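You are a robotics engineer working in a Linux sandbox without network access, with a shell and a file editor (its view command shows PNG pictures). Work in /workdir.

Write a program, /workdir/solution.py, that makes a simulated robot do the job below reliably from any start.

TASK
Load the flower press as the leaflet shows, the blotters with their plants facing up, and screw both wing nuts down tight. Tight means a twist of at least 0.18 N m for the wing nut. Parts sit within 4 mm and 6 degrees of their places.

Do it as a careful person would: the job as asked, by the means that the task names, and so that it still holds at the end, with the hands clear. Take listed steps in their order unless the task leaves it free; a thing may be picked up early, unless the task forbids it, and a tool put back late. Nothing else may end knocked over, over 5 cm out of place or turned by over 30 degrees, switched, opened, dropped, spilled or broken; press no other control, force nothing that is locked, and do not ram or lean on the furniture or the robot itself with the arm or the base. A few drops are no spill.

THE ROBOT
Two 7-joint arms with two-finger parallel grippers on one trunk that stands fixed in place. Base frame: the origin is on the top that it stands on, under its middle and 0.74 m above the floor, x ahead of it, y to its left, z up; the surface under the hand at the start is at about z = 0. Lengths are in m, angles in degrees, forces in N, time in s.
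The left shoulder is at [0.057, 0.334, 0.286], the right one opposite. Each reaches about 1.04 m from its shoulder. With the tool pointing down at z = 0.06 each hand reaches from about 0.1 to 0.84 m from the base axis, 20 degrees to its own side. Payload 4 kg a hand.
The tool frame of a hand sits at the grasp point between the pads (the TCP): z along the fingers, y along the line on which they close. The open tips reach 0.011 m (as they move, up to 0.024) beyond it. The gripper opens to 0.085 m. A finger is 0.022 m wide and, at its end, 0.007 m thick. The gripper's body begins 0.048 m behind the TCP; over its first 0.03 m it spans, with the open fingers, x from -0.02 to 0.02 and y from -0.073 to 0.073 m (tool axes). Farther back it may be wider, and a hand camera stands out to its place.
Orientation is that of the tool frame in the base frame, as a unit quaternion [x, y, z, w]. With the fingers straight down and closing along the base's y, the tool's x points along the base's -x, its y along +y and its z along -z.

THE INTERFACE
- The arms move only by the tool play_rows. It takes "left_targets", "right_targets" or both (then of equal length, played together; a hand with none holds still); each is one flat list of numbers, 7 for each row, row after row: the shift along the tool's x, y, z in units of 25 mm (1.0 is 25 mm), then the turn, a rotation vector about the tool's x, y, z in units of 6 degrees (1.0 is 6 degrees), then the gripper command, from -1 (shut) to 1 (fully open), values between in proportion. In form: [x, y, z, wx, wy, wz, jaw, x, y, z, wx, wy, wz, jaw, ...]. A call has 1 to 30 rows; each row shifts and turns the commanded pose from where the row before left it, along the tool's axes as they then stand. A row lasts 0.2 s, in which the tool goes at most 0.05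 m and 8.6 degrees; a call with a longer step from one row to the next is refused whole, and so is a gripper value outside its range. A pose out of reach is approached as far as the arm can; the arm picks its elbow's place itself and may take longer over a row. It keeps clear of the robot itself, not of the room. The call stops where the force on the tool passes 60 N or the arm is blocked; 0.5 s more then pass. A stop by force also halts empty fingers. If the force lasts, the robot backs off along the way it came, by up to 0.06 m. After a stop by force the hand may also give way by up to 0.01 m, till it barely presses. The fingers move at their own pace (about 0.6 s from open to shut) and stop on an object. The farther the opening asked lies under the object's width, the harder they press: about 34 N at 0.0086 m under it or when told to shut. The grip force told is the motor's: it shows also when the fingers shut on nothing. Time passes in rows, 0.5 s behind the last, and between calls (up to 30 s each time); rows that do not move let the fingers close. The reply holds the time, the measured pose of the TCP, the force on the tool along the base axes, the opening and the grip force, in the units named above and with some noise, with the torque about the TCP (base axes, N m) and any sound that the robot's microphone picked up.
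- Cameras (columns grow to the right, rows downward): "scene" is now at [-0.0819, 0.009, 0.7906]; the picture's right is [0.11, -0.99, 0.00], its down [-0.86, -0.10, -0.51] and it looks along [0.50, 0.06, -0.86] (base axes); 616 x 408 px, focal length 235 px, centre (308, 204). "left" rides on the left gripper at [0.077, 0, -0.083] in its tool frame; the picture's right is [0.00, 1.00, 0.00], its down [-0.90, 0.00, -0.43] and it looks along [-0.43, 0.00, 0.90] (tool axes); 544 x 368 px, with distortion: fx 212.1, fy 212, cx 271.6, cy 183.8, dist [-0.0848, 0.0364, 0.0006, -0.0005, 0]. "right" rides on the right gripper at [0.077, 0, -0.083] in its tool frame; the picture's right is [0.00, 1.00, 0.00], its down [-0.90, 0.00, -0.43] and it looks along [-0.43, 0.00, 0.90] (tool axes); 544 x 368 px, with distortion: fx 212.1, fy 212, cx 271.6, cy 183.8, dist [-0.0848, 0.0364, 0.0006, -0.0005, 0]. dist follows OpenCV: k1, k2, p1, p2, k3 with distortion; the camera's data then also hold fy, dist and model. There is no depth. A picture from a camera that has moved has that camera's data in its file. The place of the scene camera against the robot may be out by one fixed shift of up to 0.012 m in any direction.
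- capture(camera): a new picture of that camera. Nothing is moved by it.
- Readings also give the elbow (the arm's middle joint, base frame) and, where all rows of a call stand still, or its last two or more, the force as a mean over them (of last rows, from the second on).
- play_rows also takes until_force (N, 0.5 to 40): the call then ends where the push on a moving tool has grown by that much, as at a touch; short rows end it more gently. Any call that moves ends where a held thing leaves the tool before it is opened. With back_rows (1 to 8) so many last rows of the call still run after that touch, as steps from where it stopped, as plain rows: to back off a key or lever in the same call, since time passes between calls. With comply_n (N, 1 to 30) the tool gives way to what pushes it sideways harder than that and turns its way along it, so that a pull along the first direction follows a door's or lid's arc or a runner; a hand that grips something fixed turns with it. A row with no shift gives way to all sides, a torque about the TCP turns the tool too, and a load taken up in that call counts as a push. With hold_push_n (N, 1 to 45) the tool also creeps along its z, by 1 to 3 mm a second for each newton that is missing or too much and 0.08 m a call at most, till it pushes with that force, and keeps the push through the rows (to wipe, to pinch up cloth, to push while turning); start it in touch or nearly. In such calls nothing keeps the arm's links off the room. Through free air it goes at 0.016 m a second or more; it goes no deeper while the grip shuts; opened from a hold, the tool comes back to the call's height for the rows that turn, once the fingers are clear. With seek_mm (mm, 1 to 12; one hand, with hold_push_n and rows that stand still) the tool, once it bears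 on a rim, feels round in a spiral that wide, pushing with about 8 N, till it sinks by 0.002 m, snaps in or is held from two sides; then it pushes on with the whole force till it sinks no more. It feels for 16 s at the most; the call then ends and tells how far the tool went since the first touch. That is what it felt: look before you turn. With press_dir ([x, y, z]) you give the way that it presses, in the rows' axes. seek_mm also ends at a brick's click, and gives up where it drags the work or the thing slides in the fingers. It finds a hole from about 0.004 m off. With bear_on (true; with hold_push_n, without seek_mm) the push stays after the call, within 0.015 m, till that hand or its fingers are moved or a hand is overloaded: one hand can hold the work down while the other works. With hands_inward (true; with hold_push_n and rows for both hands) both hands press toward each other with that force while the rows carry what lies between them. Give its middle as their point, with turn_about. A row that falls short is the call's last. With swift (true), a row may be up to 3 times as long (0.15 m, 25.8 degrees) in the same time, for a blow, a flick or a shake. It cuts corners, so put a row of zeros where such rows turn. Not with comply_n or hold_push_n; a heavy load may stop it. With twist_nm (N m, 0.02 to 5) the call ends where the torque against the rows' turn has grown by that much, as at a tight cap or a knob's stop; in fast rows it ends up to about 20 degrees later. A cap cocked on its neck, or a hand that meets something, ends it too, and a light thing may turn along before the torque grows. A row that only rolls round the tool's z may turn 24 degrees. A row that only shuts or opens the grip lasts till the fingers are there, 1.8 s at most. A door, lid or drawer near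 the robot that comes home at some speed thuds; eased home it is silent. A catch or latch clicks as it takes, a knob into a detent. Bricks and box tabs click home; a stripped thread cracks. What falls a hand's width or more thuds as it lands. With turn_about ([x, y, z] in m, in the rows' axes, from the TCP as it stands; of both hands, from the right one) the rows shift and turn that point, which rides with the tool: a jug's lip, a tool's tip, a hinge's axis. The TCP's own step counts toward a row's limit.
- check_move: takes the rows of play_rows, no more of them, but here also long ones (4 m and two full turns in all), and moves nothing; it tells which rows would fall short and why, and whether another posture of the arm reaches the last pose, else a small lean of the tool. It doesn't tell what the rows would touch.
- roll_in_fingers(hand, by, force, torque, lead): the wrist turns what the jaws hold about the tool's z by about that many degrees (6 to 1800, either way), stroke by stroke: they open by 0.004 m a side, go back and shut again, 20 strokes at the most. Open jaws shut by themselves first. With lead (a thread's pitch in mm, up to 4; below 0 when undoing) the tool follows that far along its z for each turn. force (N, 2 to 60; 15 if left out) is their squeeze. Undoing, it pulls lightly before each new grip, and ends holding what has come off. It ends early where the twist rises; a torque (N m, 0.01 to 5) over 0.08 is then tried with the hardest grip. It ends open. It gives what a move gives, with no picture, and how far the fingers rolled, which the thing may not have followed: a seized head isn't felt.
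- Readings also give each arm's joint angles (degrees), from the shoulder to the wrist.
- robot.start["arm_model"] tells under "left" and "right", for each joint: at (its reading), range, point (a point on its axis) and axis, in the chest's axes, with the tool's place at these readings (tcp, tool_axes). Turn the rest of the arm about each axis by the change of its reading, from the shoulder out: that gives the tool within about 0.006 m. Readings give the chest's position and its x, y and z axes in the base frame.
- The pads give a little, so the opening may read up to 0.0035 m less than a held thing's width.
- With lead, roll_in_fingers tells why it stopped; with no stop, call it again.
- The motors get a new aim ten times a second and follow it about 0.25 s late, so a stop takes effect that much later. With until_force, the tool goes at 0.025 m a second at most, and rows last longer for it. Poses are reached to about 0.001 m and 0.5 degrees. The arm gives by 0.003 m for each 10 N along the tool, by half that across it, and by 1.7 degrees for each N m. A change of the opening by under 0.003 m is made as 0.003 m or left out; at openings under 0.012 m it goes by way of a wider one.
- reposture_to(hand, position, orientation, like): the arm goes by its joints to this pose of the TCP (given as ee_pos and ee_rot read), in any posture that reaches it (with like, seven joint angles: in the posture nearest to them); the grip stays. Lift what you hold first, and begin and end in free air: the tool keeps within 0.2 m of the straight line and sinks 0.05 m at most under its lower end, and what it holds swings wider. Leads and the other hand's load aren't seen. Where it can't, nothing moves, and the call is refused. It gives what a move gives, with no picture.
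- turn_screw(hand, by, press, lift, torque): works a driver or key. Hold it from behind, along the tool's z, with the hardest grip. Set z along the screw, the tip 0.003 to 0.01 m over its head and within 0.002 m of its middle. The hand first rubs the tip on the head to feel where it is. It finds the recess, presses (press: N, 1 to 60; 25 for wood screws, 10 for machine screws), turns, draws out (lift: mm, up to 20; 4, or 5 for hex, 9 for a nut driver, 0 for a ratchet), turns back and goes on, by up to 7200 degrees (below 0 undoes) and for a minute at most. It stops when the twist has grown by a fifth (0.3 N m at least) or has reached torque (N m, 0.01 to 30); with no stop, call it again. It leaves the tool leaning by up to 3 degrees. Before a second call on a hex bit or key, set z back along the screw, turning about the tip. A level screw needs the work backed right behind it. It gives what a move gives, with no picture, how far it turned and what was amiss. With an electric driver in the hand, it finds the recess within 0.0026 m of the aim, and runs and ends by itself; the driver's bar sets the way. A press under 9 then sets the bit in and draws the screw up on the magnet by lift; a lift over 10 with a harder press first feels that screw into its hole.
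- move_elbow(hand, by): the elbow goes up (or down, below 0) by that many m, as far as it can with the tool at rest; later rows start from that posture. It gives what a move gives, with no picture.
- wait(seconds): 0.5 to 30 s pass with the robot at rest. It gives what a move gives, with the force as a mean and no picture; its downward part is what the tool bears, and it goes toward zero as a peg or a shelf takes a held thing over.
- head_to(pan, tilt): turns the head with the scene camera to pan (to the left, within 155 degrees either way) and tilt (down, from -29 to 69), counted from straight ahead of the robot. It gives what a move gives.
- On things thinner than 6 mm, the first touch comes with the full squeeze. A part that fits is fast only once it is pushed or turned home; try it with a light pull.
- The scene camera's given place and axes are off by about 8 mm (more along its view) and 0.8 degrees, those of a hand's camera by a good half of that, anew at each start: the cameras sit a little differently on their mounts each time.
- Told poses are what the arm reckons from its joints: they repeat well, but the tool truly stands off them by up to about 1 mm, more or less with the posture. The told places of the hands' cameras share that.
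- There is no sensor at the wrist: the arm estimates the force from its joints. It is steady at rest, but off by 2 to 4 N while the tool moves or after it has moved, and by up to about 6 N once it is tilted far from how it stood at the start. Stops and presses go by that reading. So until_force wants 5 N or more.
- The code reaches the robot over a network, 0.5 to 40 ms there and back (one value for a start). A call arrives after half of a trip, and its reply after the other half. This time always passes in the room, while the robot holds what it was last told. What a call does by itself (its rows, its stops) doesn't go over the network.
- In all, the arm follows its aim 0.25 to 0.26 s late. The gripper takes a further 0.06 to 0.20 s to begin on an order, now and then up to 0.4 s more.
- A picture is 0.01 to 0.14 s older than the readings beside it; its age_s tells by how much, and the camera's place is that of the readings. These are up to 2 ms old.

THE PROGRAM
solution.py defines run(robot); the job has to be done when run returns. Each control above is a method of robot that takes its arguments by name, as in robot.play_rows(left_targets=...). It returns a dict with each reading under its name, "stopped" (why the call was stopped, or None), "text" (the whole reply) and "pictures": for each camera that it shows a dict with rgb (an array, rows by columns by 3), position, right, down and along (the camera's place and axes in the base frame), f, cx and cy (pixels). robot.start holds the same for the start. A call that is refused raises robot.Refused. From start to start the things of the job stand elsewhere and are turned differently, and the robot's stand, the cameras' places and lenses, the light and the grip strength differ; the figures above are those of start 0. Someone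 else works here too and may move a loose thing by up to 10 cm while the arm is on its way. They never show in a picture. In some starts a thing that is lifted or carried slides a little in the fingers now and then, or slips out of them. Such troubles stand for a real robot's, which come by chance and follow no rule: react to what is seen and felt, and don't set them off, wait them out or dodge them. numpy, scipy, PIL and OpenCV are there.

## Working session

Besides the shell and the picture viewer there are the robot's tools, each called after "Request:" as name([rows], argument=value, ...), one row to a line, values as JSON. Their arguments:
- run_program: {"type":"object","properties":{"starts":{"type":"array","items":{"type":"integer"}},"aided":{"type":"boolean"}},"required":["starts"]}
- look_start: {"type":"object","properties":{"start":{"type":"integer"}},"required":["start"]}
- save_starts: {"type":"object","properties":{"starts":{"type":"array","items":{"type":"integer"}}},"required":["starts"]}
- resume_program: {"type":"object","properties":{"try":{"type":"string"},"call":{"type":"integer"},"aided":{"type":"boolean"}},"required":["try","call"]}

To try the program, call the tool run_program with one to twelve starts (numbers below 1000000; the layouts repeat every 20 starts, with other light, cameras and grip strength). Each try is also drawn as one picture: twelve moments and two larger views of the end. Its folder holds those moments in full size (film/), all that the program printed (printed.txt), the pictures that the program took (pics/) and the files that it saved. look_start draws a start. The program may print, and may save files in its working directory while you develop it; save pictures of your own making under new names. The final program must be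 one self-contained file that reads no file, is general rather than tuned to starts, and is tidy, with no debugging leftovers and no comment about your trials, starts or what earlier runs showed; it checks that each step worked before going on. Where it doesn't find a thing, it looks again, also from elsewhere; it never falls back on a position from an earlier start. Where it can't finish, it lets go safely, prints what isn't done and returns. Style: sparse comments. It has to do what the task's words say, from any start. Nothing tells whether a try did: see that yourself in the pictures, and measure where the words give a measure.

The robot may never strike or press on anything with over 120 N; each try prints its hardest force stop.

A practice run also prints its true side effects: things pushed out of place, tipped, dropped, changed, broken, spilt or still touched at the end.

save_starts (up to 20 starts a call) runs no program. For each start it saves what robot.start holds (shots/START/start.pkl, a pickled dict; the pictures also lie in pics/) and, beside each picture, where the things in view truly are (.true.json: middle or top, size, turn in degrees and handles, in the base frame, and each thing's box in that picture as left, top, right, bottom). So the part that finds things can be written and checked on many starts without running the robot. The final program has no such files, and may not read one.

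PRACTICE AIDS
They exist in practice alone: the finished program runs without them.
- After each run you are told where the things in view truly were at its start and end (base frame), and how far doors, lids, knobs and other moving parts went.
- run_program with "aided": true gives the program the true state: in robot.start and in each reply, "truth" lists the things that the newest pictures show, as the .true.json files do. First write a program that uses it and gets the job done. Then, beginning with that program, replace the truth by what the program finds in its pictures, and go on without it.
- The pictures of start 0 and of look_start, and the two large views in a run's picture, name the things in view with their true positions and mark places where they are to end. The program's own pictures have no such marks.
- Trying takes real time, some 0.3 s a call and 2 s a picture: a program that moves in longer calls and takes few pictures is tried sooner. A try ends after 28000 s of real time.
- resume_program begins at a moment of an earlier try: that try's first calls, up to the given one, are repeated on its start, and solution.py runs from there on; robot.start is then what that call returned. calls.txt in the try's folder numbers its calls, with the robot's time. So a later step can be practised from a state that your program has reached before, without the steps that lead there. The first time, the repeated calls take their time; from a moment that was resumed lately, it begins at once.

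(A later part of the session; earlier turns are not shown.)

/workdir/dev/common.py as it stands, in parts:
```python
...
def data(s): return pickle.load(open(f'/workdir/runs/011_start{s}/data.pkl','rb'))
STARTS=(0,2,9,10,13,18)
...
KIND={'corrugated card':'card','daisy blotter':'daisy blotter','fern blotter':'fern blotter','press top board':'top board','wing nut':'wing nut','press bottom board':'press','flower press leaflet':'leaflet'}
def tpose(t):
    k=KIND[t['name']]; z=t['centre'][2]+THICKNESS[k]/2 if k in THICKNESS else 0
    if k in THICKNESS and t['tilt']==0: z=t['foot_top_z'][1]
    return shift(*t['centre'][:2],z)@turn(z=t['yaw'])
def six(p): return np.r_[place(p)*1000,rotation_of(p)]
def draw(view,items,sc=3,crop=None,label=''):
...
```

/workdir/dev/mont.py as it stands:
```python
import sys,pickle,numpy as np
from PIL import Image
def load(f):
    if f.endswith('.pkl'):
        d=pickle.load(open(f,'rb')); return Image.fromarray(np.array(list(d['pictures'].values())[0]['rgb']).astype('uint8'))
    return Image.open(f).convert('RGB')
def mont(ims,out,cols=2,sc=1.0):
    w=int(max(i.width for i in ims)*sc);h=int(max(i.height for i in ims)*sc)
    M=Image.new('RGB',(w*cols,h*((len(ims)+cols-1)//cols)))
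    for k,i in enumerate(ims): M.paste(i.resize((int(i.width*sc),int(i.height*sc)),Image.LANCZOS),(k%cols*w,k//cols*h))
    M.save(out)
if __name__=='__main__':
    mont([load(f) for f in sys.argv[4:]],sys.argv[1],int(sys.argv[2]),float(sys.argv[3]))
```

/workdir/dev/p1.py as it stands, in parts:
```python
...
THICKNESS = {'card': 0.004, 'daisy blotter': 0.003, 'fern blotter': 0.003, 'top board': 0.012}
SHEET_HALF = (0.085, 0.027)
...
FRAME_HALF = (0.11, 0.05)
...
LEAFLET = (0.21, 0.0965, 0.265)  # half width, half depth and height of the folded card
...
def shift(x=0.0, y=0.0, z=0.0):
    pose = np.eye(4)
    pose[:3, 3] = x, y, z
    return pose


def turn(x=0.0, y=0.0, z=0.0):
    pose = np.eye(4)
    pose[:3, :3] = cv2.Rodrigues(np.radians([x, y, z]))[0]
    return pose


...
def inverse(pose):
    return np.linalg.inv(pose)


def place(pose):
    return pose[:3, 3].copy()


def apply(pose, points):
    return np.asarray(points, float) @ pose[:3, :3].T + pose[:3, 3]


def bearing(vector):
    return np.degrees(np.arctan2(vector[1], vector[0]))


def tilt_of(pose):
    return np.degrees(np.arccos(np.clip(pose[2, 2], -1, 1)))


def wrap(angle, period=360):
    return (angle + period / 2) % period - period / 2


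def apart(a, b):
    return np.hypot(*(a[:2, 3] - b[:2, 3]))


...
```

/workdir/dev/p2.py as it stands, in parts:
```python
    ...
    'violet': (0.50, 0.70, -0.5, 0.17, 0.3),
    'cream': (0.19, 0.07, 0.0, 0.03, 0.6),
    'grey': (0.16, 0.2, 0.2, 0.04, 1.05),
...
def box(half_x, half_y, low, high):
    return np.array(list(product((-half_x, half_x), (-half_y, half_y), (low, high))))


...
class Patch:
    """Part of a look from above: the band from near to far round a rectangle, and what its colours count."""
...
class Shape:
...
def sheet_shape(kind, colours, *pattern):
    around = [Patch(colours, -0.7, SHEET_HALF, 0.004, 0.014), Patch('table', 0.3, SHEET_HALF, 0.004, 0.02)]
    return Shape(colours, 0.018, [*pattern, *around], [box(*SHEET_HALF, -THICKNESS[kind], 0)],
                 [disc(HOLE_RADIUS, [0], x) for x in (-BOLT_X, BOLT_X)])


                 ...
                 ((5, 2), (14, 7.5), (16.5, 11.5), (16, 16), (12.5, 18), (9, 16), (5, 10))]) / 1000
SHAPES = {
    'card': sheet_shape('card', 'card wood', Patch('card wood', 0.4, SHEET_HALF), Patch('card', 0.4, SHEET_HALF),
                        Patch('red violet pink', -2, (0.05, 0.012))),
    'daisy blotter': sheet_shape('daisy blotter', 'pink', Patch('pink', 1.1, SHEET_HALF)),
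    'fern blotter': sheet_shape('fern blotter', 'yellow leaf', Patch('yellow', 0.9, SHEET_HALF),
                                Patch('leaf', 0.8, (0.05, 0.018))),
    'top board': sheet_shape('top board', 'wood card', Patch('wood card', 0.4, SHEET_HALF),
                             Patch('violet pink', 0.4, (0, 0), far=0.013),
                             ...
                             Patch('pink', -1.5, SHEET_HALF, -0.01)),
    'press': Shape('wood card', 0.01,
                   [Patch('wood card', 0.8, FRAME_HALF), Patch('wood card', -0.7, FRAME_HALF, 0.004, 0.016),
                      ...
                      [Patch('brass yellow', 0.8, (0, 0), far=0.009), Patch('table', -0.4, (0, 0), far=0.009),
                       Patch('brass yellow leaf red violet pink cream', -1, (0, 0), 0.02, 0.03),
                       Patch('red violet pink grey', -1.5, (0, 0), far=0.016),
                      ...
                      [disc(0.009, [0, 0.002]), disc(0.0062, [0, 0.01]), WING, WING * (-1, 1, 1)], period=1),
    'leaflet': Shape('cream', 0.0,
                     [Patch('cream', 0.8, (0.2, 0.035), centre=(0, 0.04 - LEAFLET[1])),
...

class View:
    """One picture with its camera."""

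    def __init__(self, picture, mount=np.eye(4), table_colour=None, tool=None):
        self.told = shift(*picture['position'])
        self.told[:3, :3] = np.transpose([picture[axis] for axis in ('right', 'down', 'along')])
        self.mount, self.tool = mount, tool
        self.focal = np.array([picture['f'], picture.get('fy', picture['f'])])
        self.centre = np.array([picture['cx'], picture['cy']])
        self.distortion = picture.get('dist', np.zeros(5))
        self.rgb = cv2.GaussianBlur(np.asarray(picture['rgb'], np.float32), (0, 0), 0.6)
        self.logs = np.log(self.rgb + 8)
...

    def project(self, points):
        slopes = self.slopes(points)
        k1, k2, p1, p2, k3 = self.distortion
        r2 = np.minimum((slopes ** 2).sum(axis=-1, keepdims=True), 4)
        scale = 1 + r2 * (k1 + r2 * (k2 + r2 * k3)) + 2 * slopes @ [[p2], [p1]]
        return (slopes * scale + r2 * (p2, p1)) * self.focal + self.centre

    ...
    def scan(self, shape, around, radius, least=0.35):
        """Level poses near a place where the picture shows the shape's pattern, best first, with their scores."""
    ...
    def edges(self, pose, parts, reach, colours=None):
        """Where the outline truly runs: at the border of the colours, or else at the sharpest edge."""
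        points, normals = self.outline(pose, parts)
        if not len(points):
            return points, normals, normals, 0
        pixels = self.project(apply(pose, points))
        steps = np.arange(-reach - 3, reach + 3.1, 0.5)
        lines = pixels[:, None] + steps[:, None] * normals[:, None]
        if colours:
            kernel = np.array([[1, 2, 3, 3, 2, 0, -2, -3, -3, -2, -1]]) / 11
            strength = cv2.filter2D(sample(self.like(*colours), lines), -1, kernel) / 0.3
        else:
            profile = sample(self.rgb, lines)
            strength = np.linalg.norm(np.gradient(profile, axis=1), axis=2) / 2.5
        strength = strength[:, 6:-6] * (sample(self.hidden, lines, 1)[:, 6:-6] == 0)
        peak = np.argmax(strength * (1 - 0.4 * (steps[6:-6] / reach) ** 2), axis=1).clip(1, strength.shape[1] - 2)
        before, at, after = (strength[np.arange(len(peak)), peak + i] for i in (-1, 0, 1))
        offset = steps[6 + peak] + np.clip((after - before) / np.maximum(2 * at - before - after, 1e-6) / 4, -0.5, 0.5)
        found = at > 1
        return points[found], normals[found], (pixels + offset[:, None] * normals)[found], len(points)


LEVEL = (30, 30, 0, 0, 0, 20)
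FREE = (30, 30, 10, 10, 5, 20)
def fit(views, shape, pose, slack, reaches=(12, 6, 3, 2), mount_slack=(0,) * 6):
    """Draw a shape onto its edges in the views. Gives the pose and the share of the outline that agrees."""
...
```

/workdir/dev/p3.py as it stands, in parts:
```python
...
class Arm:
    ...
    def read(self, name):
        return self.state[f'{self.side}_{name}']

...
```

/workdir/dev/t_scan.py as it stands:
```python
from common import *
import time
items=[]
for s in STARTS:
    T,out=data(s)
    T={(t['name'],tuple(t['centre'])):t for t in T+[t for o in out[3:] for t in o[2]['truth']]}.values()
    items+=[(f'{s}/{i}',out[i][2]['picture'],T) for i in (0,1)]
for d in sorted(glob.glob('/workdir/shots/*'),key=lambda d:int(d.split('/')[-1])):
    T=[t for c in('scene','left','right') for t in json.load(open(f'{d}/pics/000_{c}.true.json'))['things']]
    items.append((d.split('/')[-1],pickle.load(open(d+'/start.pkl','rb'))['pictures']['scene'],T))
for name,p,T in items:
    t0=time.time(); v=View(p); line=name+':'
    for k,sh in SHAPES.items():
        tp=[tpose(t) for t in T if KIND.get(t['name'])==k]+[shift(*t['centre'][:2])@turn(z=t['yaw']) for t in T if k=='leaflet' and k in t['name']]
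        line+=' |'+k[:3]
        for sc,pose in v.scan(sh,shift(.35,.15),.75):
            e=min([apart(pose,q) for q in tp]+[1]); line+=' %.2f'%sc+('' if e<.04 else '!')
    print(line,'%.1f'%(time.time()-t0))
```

View /tmp/b.png

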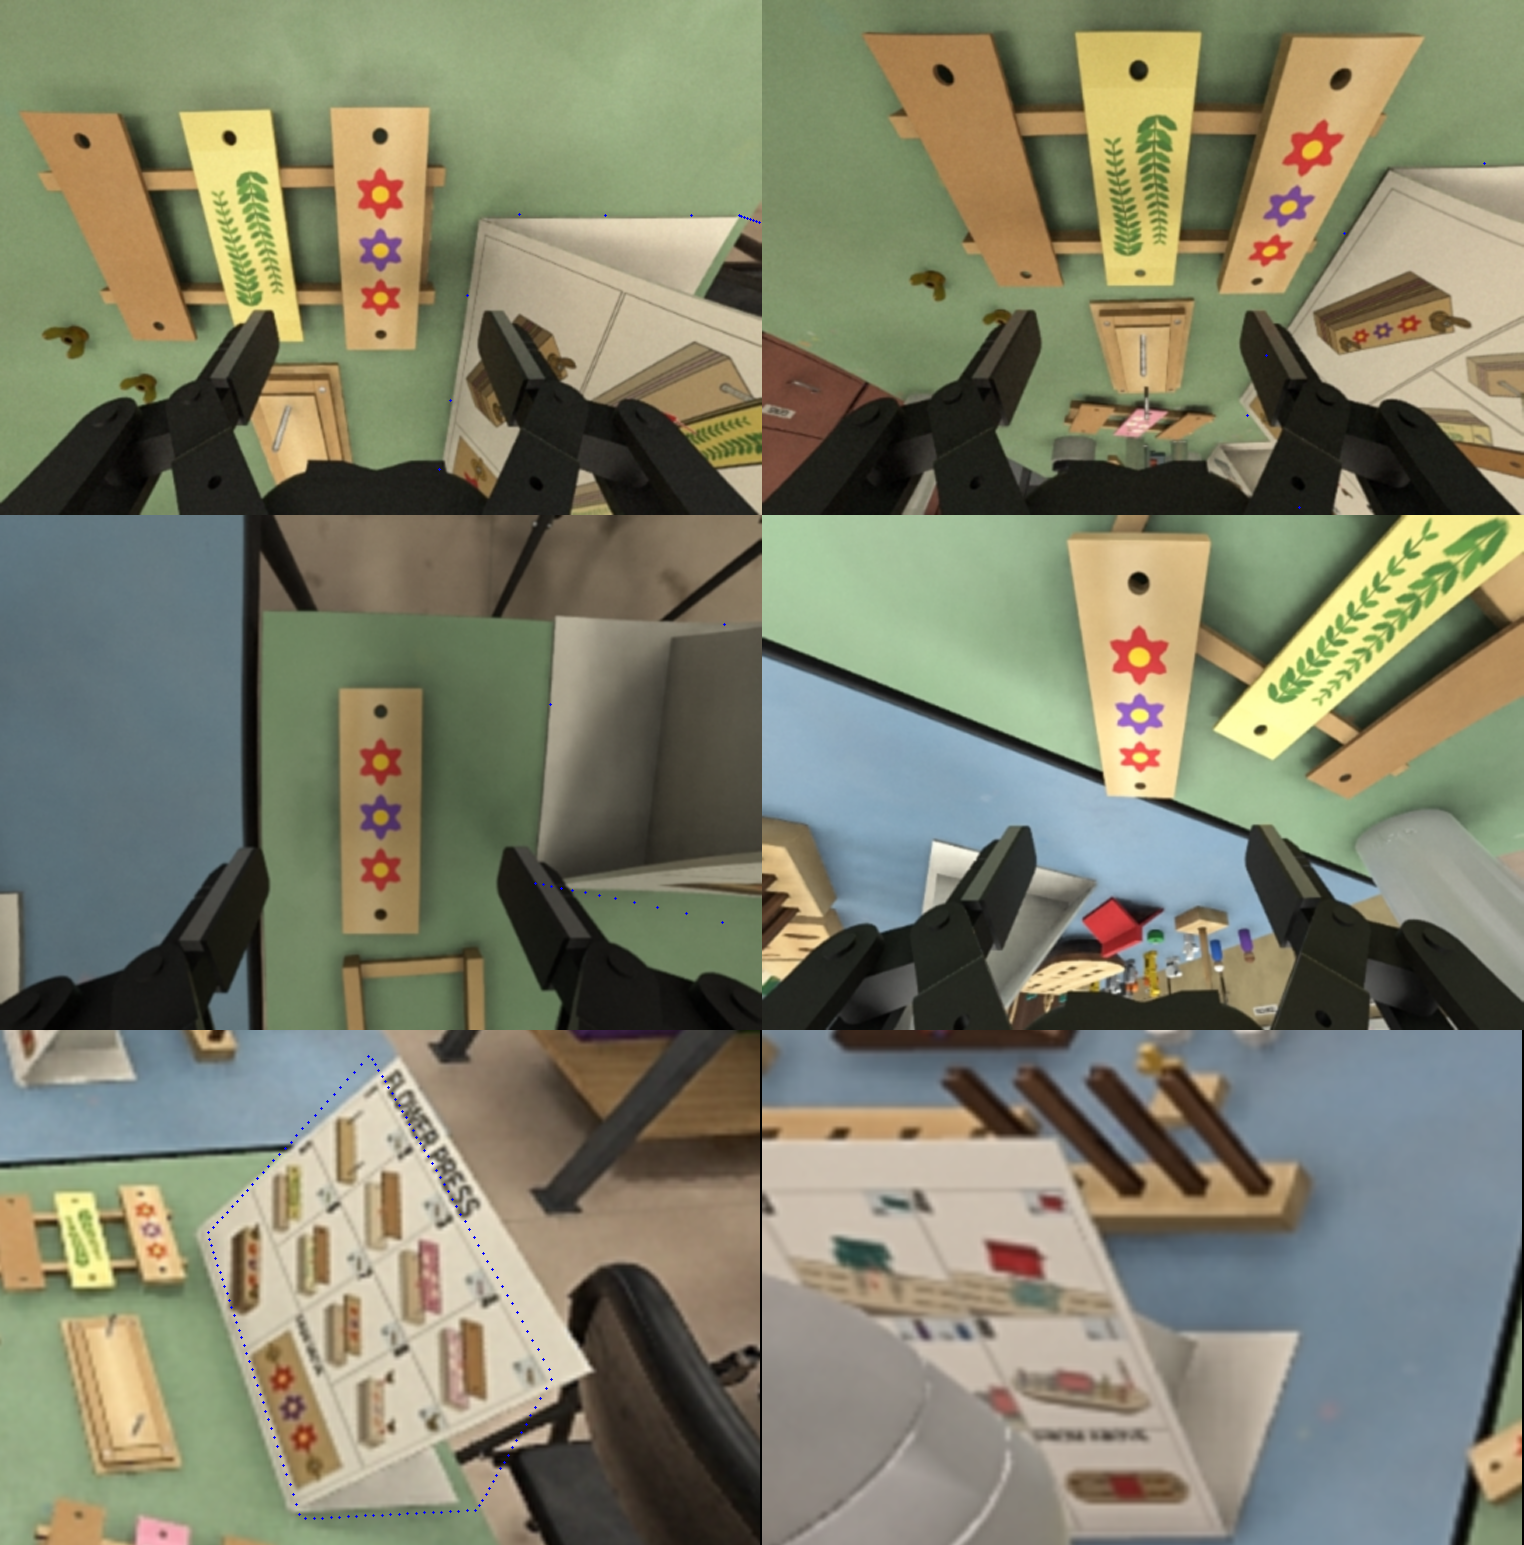

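```bash
cd /workdir/dev && python3 - <<'EOF'
s=open('p2.py').read()
a=s.index("    'top board': sheet_shape("); b=s.index("    'press': Shape(")
s=s[:a]+'''    'top board': sheet_shape('top board', 'wood card', Patch('wood', 0.5, SHEET_HALF),
                             Patch('violet pink grey cream', 0.4, (0, 0), far=0.013),
                             *(Patch('red pink brass', 0.25, (0, 0), far=0.013, centre=(x, 0)) for x in (-0.037, 0.037)),
                             *(Patch('pink grey blue table', -0.5, (0.01, 0.022), centre=(x, 0)) for x in (-0.07, 0.07)),
                             Patch('table blue', -1, (0.08, 0.022))),
'''+s[b:]
a=s.index("    'leaflet': Shape("); b=s.index("}\n\n\nclass View")
s=s[:a]+'''    'leaflet': Shape('cream grey', 0.0,
                     [Patch('cream grey', 0.4, (0.2, 0.04), centre=(0, 0.045 - LEAFLET[1])),
                      Patch('card wood red violet brass', 0.6, (0.17, 0.025), centre=(0, 0.05 - LEAFLET[1])),
                      Patch('table', 0.6, (0.21, 0.01), centre=(0, -0.012 - LEAFLET[1])),
                      Patch('table', -1, (0.21, 0.02), centre=(0, 0.022 - LEAFLET[1]))],
                     [box(*LEAFLET[:2], 0, 0.002)], period=360),
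'''+s[b:]
s=s.replace("    'cream': (0.19, 0.07, 0.0, 0.03, 0.6),","    'blue': (-0.15, 0.42, -0.1, 0.08, 0.6),\n    'cream': (0.19, 0.08, 0.1, 0.035, 0.6),")
s=s.replace("    def project(self, points):",'''    def blank(self, points):
        """Disregard the colours inside the silhouette of these points."""
        mask = np.ones_like(self.hidden)
        cv2.fillConvexPoly(mask, cv2.convexHull(self.project(points).clip(-9000, 9000).astype(np.int32)), 0)
        self.shares = {name: share * mask for name, share in self.shares.items()}

    def project(self, points):''')
s=s.replace("SHAPES = {","STAND = np.vstack([box(*LEAFLET[:2], 0, 0), box(LEAFLET[0], 0, 0, LEAFLET[2]) + (0, 0.055, 0)])\nSHAPES = {")
open('p2.py','w').write(s)
s=open('t_scan.py').read()
a=s.index("    for k,sh in SHAPES")
s=s[:a]+'''    press=v.scan(SHAPES['press'],shift(.35,.15),.75)[0][1]; press,q=fit([v],SHAPES['press'],press,LEVEL,(4,2)); line+=' pq %.2f'%q
    L=v.scan(SHAPES['leaflet'],press,.4); l,q=fit([v],SHAPES['leaflet'],L[0][1],LEVEL,(12,8,4))
    line+=' L %s %s'%([round(float(a),2) for a,_ in L[:2]],[six(inverse(tpose(t))@l)[[0,1,5]].round(0) for t in T if t['name']=='flower press leaflet'][0])
    v.blank(apply(l,STAND)); v.blank(apply(press,box(*FRAME_HALF,0,.017)))
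    for k,sh in SHAPES.items():
        if k in('press','leaflet'): continue
        tp=[tpose(t) for t in T if KIND.get(t['name'])==k]
        line+=' |'+k[:3]
        for sc,pose in v.scan(sh,press,.55,.42)[:4]:
            e=min([apart(pose,q) for q in tp]+[1]); line+=' %.2f'%sc+('' if e<.04 else '!')
    print(line,'%.1f'%(time.time()-t0))
'''
open('t_scan.py','w').write(s)
EOF
python3 t_scan.py
```

```text
Traceback (most recent call last):
  File "/workdir/dev/t_scan.py", line 13, in <module>
    press=v.scan(SHAPES['press'],shift(.35,.15),.75)[0][1]; press,q=fit([v],SHAPES['press'],press,LEVEL,(4,2)); line+=' pq %.2f'%q
                                                                    ~~~^^^^^^^^^^^^^^^^^^^^^^^^^^^^^^^^^^^^^^^
  File "<string>", line 376, in fit
  File "<string>", line 339, in edges
TypeError: View.like() takes 2 positional arguments but 10 were given
```

```bash
cd /workdir/dev && sed -i 's/self.like(\*colours)/self.like(colours)/' p2.py && python3 t_scan.py
```

```text
0/0: pq 0.69 L [1.09, 0.72] [-7. -7.  0.] |car 0.79 0.76 0.69 |dai 1.08 0.43! 0.43! |fer 0.82 |top 0.89 0.50! 0.50! 0.50! |win 0.72 0.61 4.3
0/1: pq 0.68 L [1.1, 0.73] [-7. -6.  1.] |car 0.79 0.76 0.69 |dai 1.08 0.43! 0.43! |fer 0.82 |top 0.95 0.50! 0.50! 0.50! |win 0.67 0.55 4.1
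2/0: pq 0.82 L [1.07, 1.0] [7. 3. 1.] |car 0.79 0.72 0.71 |dai 1.13 0.44! 0.44! |fer 0.91 |top 0.97 0.50! 0.50! 0.49! |win 0.68 0.53 0.48! 0.48! 4.5
2/1: pq 0.78 L [1.13, 0.99] [6. 4. 1.] |car 0.80 0.73 0.70 |dai 1.12 0.45! 0.45! |fer 0.92 |top 0.94 0.50! 0.50! 0.50! |win 0.70 0.51 0.50! 0.48! 4.3
9/0: pq 0.76 L [1.03, 0.74] [0. 0. 1.] |car 0.77 0.77 0.65 |dai 1.08 0.44! 0.42! |fer 0.82 0.45! 0.42! |top 0.90 0.51! 0.50! 0.49! |win 0.74 0.64 4.4
9/1: pq 0.78 L [1.05, 0.74] [ 0. -1.  1.] |car 0.78 0.77 0.67 |dai 1.09 0.44! 0.42! |fer 0.83 0.44! |top 0.91 0.50! 0.50! 0.49! |win 0.80 0.71 4.4
10/0: pq 0.68 L [1.02, 0.87] [13. 16. -1.] |car 0.80 0.70 |dai 1.08 0.44! 0.44! |fer |top 0.50! 0.50! 0.50! 0.45! |win 0.76 4.3
10/1: pq 0.63 L [1.05, 0.87] [20.  6. -0.] |car 0.81 0.72 |dai 1.09 0.44! 0.43! |fer 0.61! |top 0.94 0.51! 0.49! 0.48! |win 0.86 4.6
13/0: pq 0.65 L [1.05, 0.7] [-12. -14.  -1.] |car 0.80 0.73 0.60 |dai 0.97 0.42! |fer 0.68 |top 1.02 0.49! 0.48! 0.44! |win 0.80 0.56 4.3
13/1: pq 0.71 L [1.06, 0.72] [-14.  -6.  -1.] |car 0.79 0.74 0.60 |dai 0.99 0.42! |fer 0.72 |top 1.03 0.49! 0.48! 0.42! |win 0.74 0.69 4.3
18/0: pq 0.68 L [1.09, 0.59] [ -9. -13.   0.] |car 0.80 0.74 0.73 0.46! |dai 1.05 0.44! 0.43! |fer 0.93 |top 0.62 0.49! 0.45! 0.45! |win 0.70 0.64 0.50! 0.45! 4.3
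18/1: pq 0.65 L [1.1, 0.6] [ -6. -13.   0.] |car 0.79 0.73 0.73 0.46! |dai 1.06 0.44! 0.44! |fer 0.95 |top 0.66 0.48! 0.47! 0.47! |win 0.66 0.65 0.51! 0.48! 4.4
0: pq 0.69 L [1.04, 0.73] [-7. -7.  0.] |car 0.79 0.76 0.69 |dai 1.08 0.43! 0.43! |fer 0.84 |top 0.90 0.50! 0.49! 0.48! |win 0.71 0.54 4.2
1: pq 0.80 L [1.12, 0.8] [-2.  6.  1.] |car 0.80 0.77 0.68 |dai 1.11 0.45! 0.44! |fer 0.88 |top 1.16 0.51! 0.49! |win 0.76 0.63 4.8
2: pq 0.82 L [1.09, 0.99] [2. 3. 1.] |car 0.79 0.72 0.71 |dai 1.12 0.44! 0.44! |fer 0.93 |top 0.97 0.50! 0.50! 0.49! |win 0.95 0.63 0.48! 0.48! 4.6
3: pq 0.69 L [1.08, 0.64] [-22.   4.   0.] |car 0.74 0.67 0.57 |dai 0.95 |fer 0.61 |top 0.97 0.48! 0.48! |win 0.92 0.88 4.3
4: pq 0.82 L [1.14, 0.66] [ 9.  4. -2.] |car 0.80 0.67 0.64 |dai 0.91 0.43! |fer 0.62 |top 0.71 0.50! 0.50! 0.49! |win 0.79 0.79 4.5
5: pq 0.74 L [1.14, 0.75] [ -6. -12.  -1.] |car 0.79 0.74 0.70 |dai 1.07 0.44! 0.43! |fer 0.93 |top 1.12 0.51! 0.50! 0.49! |win 0.81 0.79 0.47! 0.47! 4.8
6: pq 0.54 L [1.1, 0.64] [ 16. -11.  -1.] |car 0.81 0.76 0.66 |dai 1.01 0.43! 0.43! |fer 0.73 0.42! |top 0.72 0.51! 0.48! 0.48! |win 0.72 0.67 6.8
7: pq 0.80 L [1.03, 0.84] [12. -1.  1.] |car 0.77 0.66 0.60 |dai 1.12 0.45! 0.45! |fer 0.88 |top 1.03 0.50! 0.48! 0.48! |win 0.80 0.75! 0.44! 5.9
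8: pq 0.70 L [1.13, 0.8] [-17.   7.  -1.] |car 0.79 0.78 0.65 |dai 1.05 0.44! 0.43! |fer 0.82 |top 0.91 0.52! 0.50! 0.42! |win 0.73 0.65 5.6
9: pq 0.80 L [1.03, 0.75] [ 1. -0.  1.] |car 0.80 0.79 0.68 |dai 1.10 0.44! 0.42! |fer 0.85 0.44! |top 0.90 0.50! 0.49! 0.44! |win 0.72 0.64 5.5
10: pq 0.73 L [1.03, 0.81] [13. 16. -1.] |car 0.82 0.71 0.46 |dai 1.10 0.44! 0.44! |fer 0.43! |top 0.51! 0.50! 0.50! 0.50! |win 0.72 5.2
11: pq 0.76 L [1.1, 0.88] [ 4. 12.  1.] |car 0.80 0.79 0.71 |dai 1.14 0.45! 0.45! |fer 0.86 |top 1.03 0.50! 0.50! 0.48! |win 0.92 0.57 0.48! 0.42! 4.1
12: pq 0.84 L [1.03, 0.66] [-10. -27.  -1.] |car 0.84 0.72 0.70 |dai 1.13 0.45! 0.45! |fer 0.95 0.44! |top 1.17 0.50! 0.50! 0.48! |win 0.94 0.72 0.50! 0.49! 4.1
13: pq 0.65 L [1.07, 0.73] [-12. -14.  -1.] |car 0.80 0.74 0.60 |dai 0.99 0.43! |fer 0.68 |top 1.07 0.49! 0.49! 0.44! |win 0.82! 0.69 4.1
14: pq 0.64 L [0.95, 0.8] [-17.   4.  -2.] |car 0.76 0.72 0.51 |dai 1.09 0.46! 0.43! |fer 0.61 |top 1.01 0.47! 0.43! 0.42! |win 0.68 0.55 4.4
15: pq 0.76 L [1.11, 0.88] [ 8. 16. -0.] |car 0.80 0.77 |dai 1.11 0.45! 0.45! |fer 0.43! |top 0.57 0.50! 0.50! 0.49! |win 0.80 0.73 6.0
16: pq 0.78 L [1.1, 0.73] [12. -0. -0.] |car 0.82 0.74 0.61 |dai 1.08 0.45! 0.44! |fer 0.73 |top 1.15 0.51! 0.43! |win 0.83 0.82 6.0
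17: pq 0.76 L [1.04, 0.83] [-5.  1.  0.] |car 0.74 0.70 0.69 |dai 0.98 0.43! 0.42! |fer 0.92 |top 1.01 0.50! 0.48! 0.47! |win 0.75 0.69! 0.47! 7.5
18: pq 0.68 L [1.11, 0.62] [ -8. -13.   0.] |car 0.80 0.74 0.72 0.46! |dai 1.03 0.44! 0.43! |fer 0.99 0.43! |top 0.63 0.49! 0.47! 0.46! |win 0.71 0.62 0.52! 0.47! 4.5
19: pq 0.79 L [1.06, 0.7] [-21.  -4.   1.] |car 0.79 0.74 0.69 |dai 1.09 0.45! 0.44! |fer 0.97 |top 1.05 0.50! 0.50! 0.49! |win 0.92 0.73 0.50! 0.49! 7.9
```

```bash
cd /workdir/dev && sed -i "s/Patch('brass yellow leaf red violet pink cream', -1, (0, 0), 0.02, 0.03)/Patch('brass yellow leaf red violet pink', -2, (0, 0), 0.02, 0.03)/" p2.py && cat > t_fit.py <<'EOF'
from common import *
import time
cal=pickle.load(open('cal.pkl','rb')); ims=[]; nims=[]
for s in STARTS:
    T,out=data(s)
    for i,(tag,side,d) in enumerate(out):
        if (s,side) not in cal: continue
        v=View(d['picture'],cal[s,side][1],tool=d['tool'])
        if tag in KIND and tag!='wing nut':
            k=KIND[tag]; t0=time.time(); c=v.scan(SHAPES[k],d['tool'],.15)
            sc,p=min([x for x in c if x[0]>.5] or c[:1],key=lambda x:apart(x[1],d['tool'])); p=p@shift(z=.014+THICKNESS[k])
            p,q=fit([v],SHAPES[k],p,FREE); t=min([t for t in d['truth'] if t['name']==tag],key=lambda t:apart(tpose(t),p))
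            print(s,i,k,[round(float(a),2) for a,_ in c[:3]],'q %.2f sw %.2f'%(q,fit.debug[2]),(apply(p,(0,0,-THICKNESS[k]/2))-t['centre'])*1000,'yaw %.1f tilt %.1f/%d'%(wrap(bearing(p[:,0])-t['yaw'],180),tilt_of(p),t['tilt']),np.degrees(p[2,:2]),'%.1f'%(time.time()-t0))
            if k=='top board': ims.append(draw(v,[(p,SHAPES[k].parts),(p,SHAPES[k].marks)],2,(300,460)))
        for t in d['truth']:
            if t['name']!='wing nut' or np.linalg.norm(place(v.told)-t['centre'])>.24: continue
            tp=tpose(t); u=v.project(np.array(t['centre']))
            if not(25<u[0]<520 and 25<u[1]<215): continue
            c=v.scan(SHAPES['wing nut'],tp,.12)
            if not c: print(s,i,'no nut'); continue
            p0=min(c,key=lambda x:apart(x[1],tp))[1]
            R=[fit([v],SHAPES['wing nut'],p0@turn(z=y),LEVEL,(6,4,2)) for y in range(0,180,30)]; p,q=max(R,key=lambda r:r[1])
            print('   ',s,i,'nut',[round(float(a),2) for a,_ in c[:3]],np.array([r[1] for r in R]),(place(p)-place(tp)-place(cal[s,side][0])+place([tpose(t) for o in out[3:] for t in o[2]['truth'] if 'bottom' in t['name']][0]))[:2]*1000,'yaw %.1f'%wrap(bearing(p[:,0])-t['yaw'],180))
            nims.append(draw(v,[(p,SHAPES['wing nut'].parts)],4,(225,230),f'{s} {i}'))
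mont(ims,'/tmp/a.png',6,1); mont(nims,'/tmp/b.png',8,1)
a,b=Image.open('/tmp/a.png'),Image.open('/tmp/b.png'); M=Image.new('RGB',(1800,a.height+b.height)); M.paste(a); M.paste(b,(0,a.height)); M.save('/tmp/a.png')
EOF
python3 t_fit.py
```

```text
    0 9 nut [0.91] [0.27 0.41 0.94 0.95 0.95 0.52] [ 0.73 -0.38] yaw -0.6
    0 10 nut [0.88, 0.86] [0.44 0.92 0.95 0.95 0.45 0.42] [1.47 0.05] yaw -0.4
    0 11 nut [0.86, 0.68] [0.52 0.49 0.94 0.96 0.56 0.46] [1.03 0.23] yaw -0.0
    0 11 nut [0.86, 0.7] [0.37 0.47 1.   1.   0.97 0.38] [0.72 0.11] yaw -0.9
0 12 top board [1.12] q 0.67 sw -0.02 [ 0.37 -3.8   8.07] yaw -1.0 tilt 6.4/0 [6.19 1.67] 0.3
0 13 fern blotter [1.09, 0.39, 0.37] q 0.98 sw -0.01 [-0.68 -1.93 -1.25] yaw -0.1 tilt 0.0/0 [ 0.01 -0.01] 0.2
0 14 card [0.87, 0.38, 0.37] q 0.96 sw -0.05 [-0.44 -2.39 -1.35] yaw -0.1 tilt 0.3/0 [-0.11 -0.29] 0.2
    0 19 nut [0.9] [0.28 0.83 0.83 0.81 0.86 0.48] [-0.37 -0.34] yaw 0.3
0 20 daisy blotter [1.07, 0.44, 0.42] q 0.99 sw 0.04 [-1.27  0.59 -0.23] yaw -0.0 tilt 0.8/0 [-0.02  0.76] 0.1
2 11 top board [0.98] q 0.99 sw -0.06 [-1.29  1.17 -0.54] yaw 0.1 tilt 6.2/7 [-5.7   2.51] 0.3
2 12 daisy blotter [1.08, 0.47, 0.42] q 1.00 sw -0.10 [-0.36  1.13 -0.92] yaw -0.7 tilt 0.1/0 [0.08 0.07] 0.1
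2 13 fern blotter [1.1, 0.4, 0.37] q 0.99 sw -0.01 [-0.69  1.65 -0.86] yaw -0.3 tilt 0.3/0 [0.11 0.3 ] 0.2
    2 21 nut [0.87] [0.51 0.5  0.95 0.95 0.68 0.48] [-0.88  0.51] yaw -0.3
2 22 card [0.85, 0.38, 0.36] q 0.98 sw -0.05 [ 1.81  0.02 -0.08] yaw 0.0 tilt 1.0/0 [-0.06 -0.99] 0.2
    9 3 nut [0.88] [0.9  0.9  0.9  0.93 0.45 0.53] [-0.85  0.07] yaw 1.3
    9 7 nut [0.79] [0.41 0.87 0.89 0.85 0.4  0.34] [-0.47  0.14] yaw -0.3
    9 9 nut [0.85] [0.32 0.75 0.8  0.75 0.29 0.3 ] [-0.74  0.09] yaw -0.6
    9 9 nut [0.88] [0.93 0.91 0.89 0.59 0.59 0.93] [-0.28 -0.07] yaw -0.9
    9 10 nut [0.87] [0.39 0.93 0.88 0.88 0.4  0.4 ] [-0.23  0.31] yaw -0.0
    9 11 nut [0.79] [0.93 0.93 0.9  0.39 0.46 0.3 ] [-0.47  0.25] yaw 0.1
9 12 top board [1.23, 0.36] q 1.00 sw -0.10 [1.36 1.22 0.23] yaw -0.3 tilt 0.1/0 [ 0.04 -0.05] 0.3
9 13 fern blotter [1.07, 0.41, 0.37] q 1.00 sw -0.04 [ 1.36  0.82 -1.08] yaw -0.4 tilt 0.2/0 [0.12 0.1 ] 0.1
9 14 card [0.84, 0.41, 0.36] q 0.92 sw -0.06 [ 1.45  0.7  -0.89] yaw -0.4 tilt 0.2/0 [-0.02  0.22] 0.2
    9 16 nut [0.95] [0.96 0.96 0.96 0.41 0.4  0.45] [-0.68 -0.26] yaw 0.0
    9 21 nut [0.89] [0.42 0.9  0.9  0.88 0.41 0.37] [-0.53  0.25] yaw -0.9
    9 21 nut [0.94] [0.9  0.88 0.9  0.59 0.62 0.93] [-0.8   0.47] yaw -1.2
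9 22 daisy blotter [1.1, 0.45, 0.41] q 1.00 sw -0.03 [-0.92  0.13 -1.29] yaw -0.1 tilt 0.2/0 [-0.15 -0.19] 0.1
    10 8 nut [0.88] [0.95 0.65 0.43 0.42 0.93 0.93] [-0.63  0.16] yaw 1.0
    10 9 nut [0.89] [0.83 0.53 0.37 0.36 0.46 0.83] [-0.81  0.24] yaw 0.3
10 10 top board [1.09] q 1.00 sw -0.07 [ 1.16 -1.05  0.18] yaw 0.1 tilt 6.9/7 [6.88 0.09] 0.3
10 11 fern blotter [1.03, 0.36, 0.36] q 1.00 sw 0.06 [ 1.87 -1.32 -0.76] yaw -0.3 tilt 0.4/0 [0.11 0.35] 0.1
10 12 card [0.86, 0.43, 0.37] q 0.94 sw -0.03 [ 1.22 -1.18 -0.66] yaw -0.3 tilt 0.2/0 [ 0.04 -0.16] 0.2
13 10 top board [1.08, 0.38] q 0.93 sw 0.06 [-0.23 -1.96 -0.56] yaw -0.1 tilt 0.5/0 [ 0.28 -0.47] 0.3
13 11 fern blotter [1.04, 0.41, 0.35] q 0.99 sw 0.02 [-0.14 -1.39 -0.7 ] yaw -0.4 tilt 0.2/0 [0.17 0.17] 0.1
13 12 card [0.82, 0.42, 0.35] q 0.91 sw -0.01 [-0.02 -1.77 -0.87] yaw -0.4 tilt 0.1/0 [0.03 0.1 ] 0.2
    13 20 nut [0.93] [0.54 0.95 0.98 0.43 0.46 0.42] [-0.45  0.17] yaw 0.1
    18 9 nut [0.87] [0.52 0.57 0.94 0.94 0.94 0.46] [-0.42 -1.05] yaw 0.2
    18 9 nut [0.8] [0.94 0.59 0.42 0.4  0.38 0.43] [-0.14  0.58] yaw -0.7
    18 10 nut [0.89] [0.95 0.98 0.44 0.38 0.4  0.98] [-0.25 -0.44] yaw -0.7
18 11 top board [0.95] q 0.99 sw -0.07 [-0.24 -1.03 -0.55] yaw 0.2 tilt 25.6/26 [ 0.09 24.74] 0.3
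18 12 fern blotter [1.12, 0.41] q 1.00 sw -0.05 [-0.1  -1.07 -1.28] yaw -0.4 tilt 0.1/0 [0.09 0.09] 0.1
    18 13 nut [0.94] [0.45 0.48 0.92 0.92 0.92 0.43] [-0.63 -0.08] yaw 1.1
    18 20 nut [0.77] [0.49 0.53 0.98 0.96 0.6  0.52] [-0.91 -0.11] yaw 0.6
18 21 daisy blotter [1.06, 0.44, 0.41] q 0.99 sw -0.05 [-0.17  0.06 -0.98] yaw -0.1 tilt 0.4/0 [-0.22  0.33] 0.1
18 22 card [0.87, 0.39, 0.36] q 0.97 sw -0.06 [ 0.16 -0.13 -1.16] yaw 0.1 tilt 0.9/0 [-0.34 -0.86] 0.2
```

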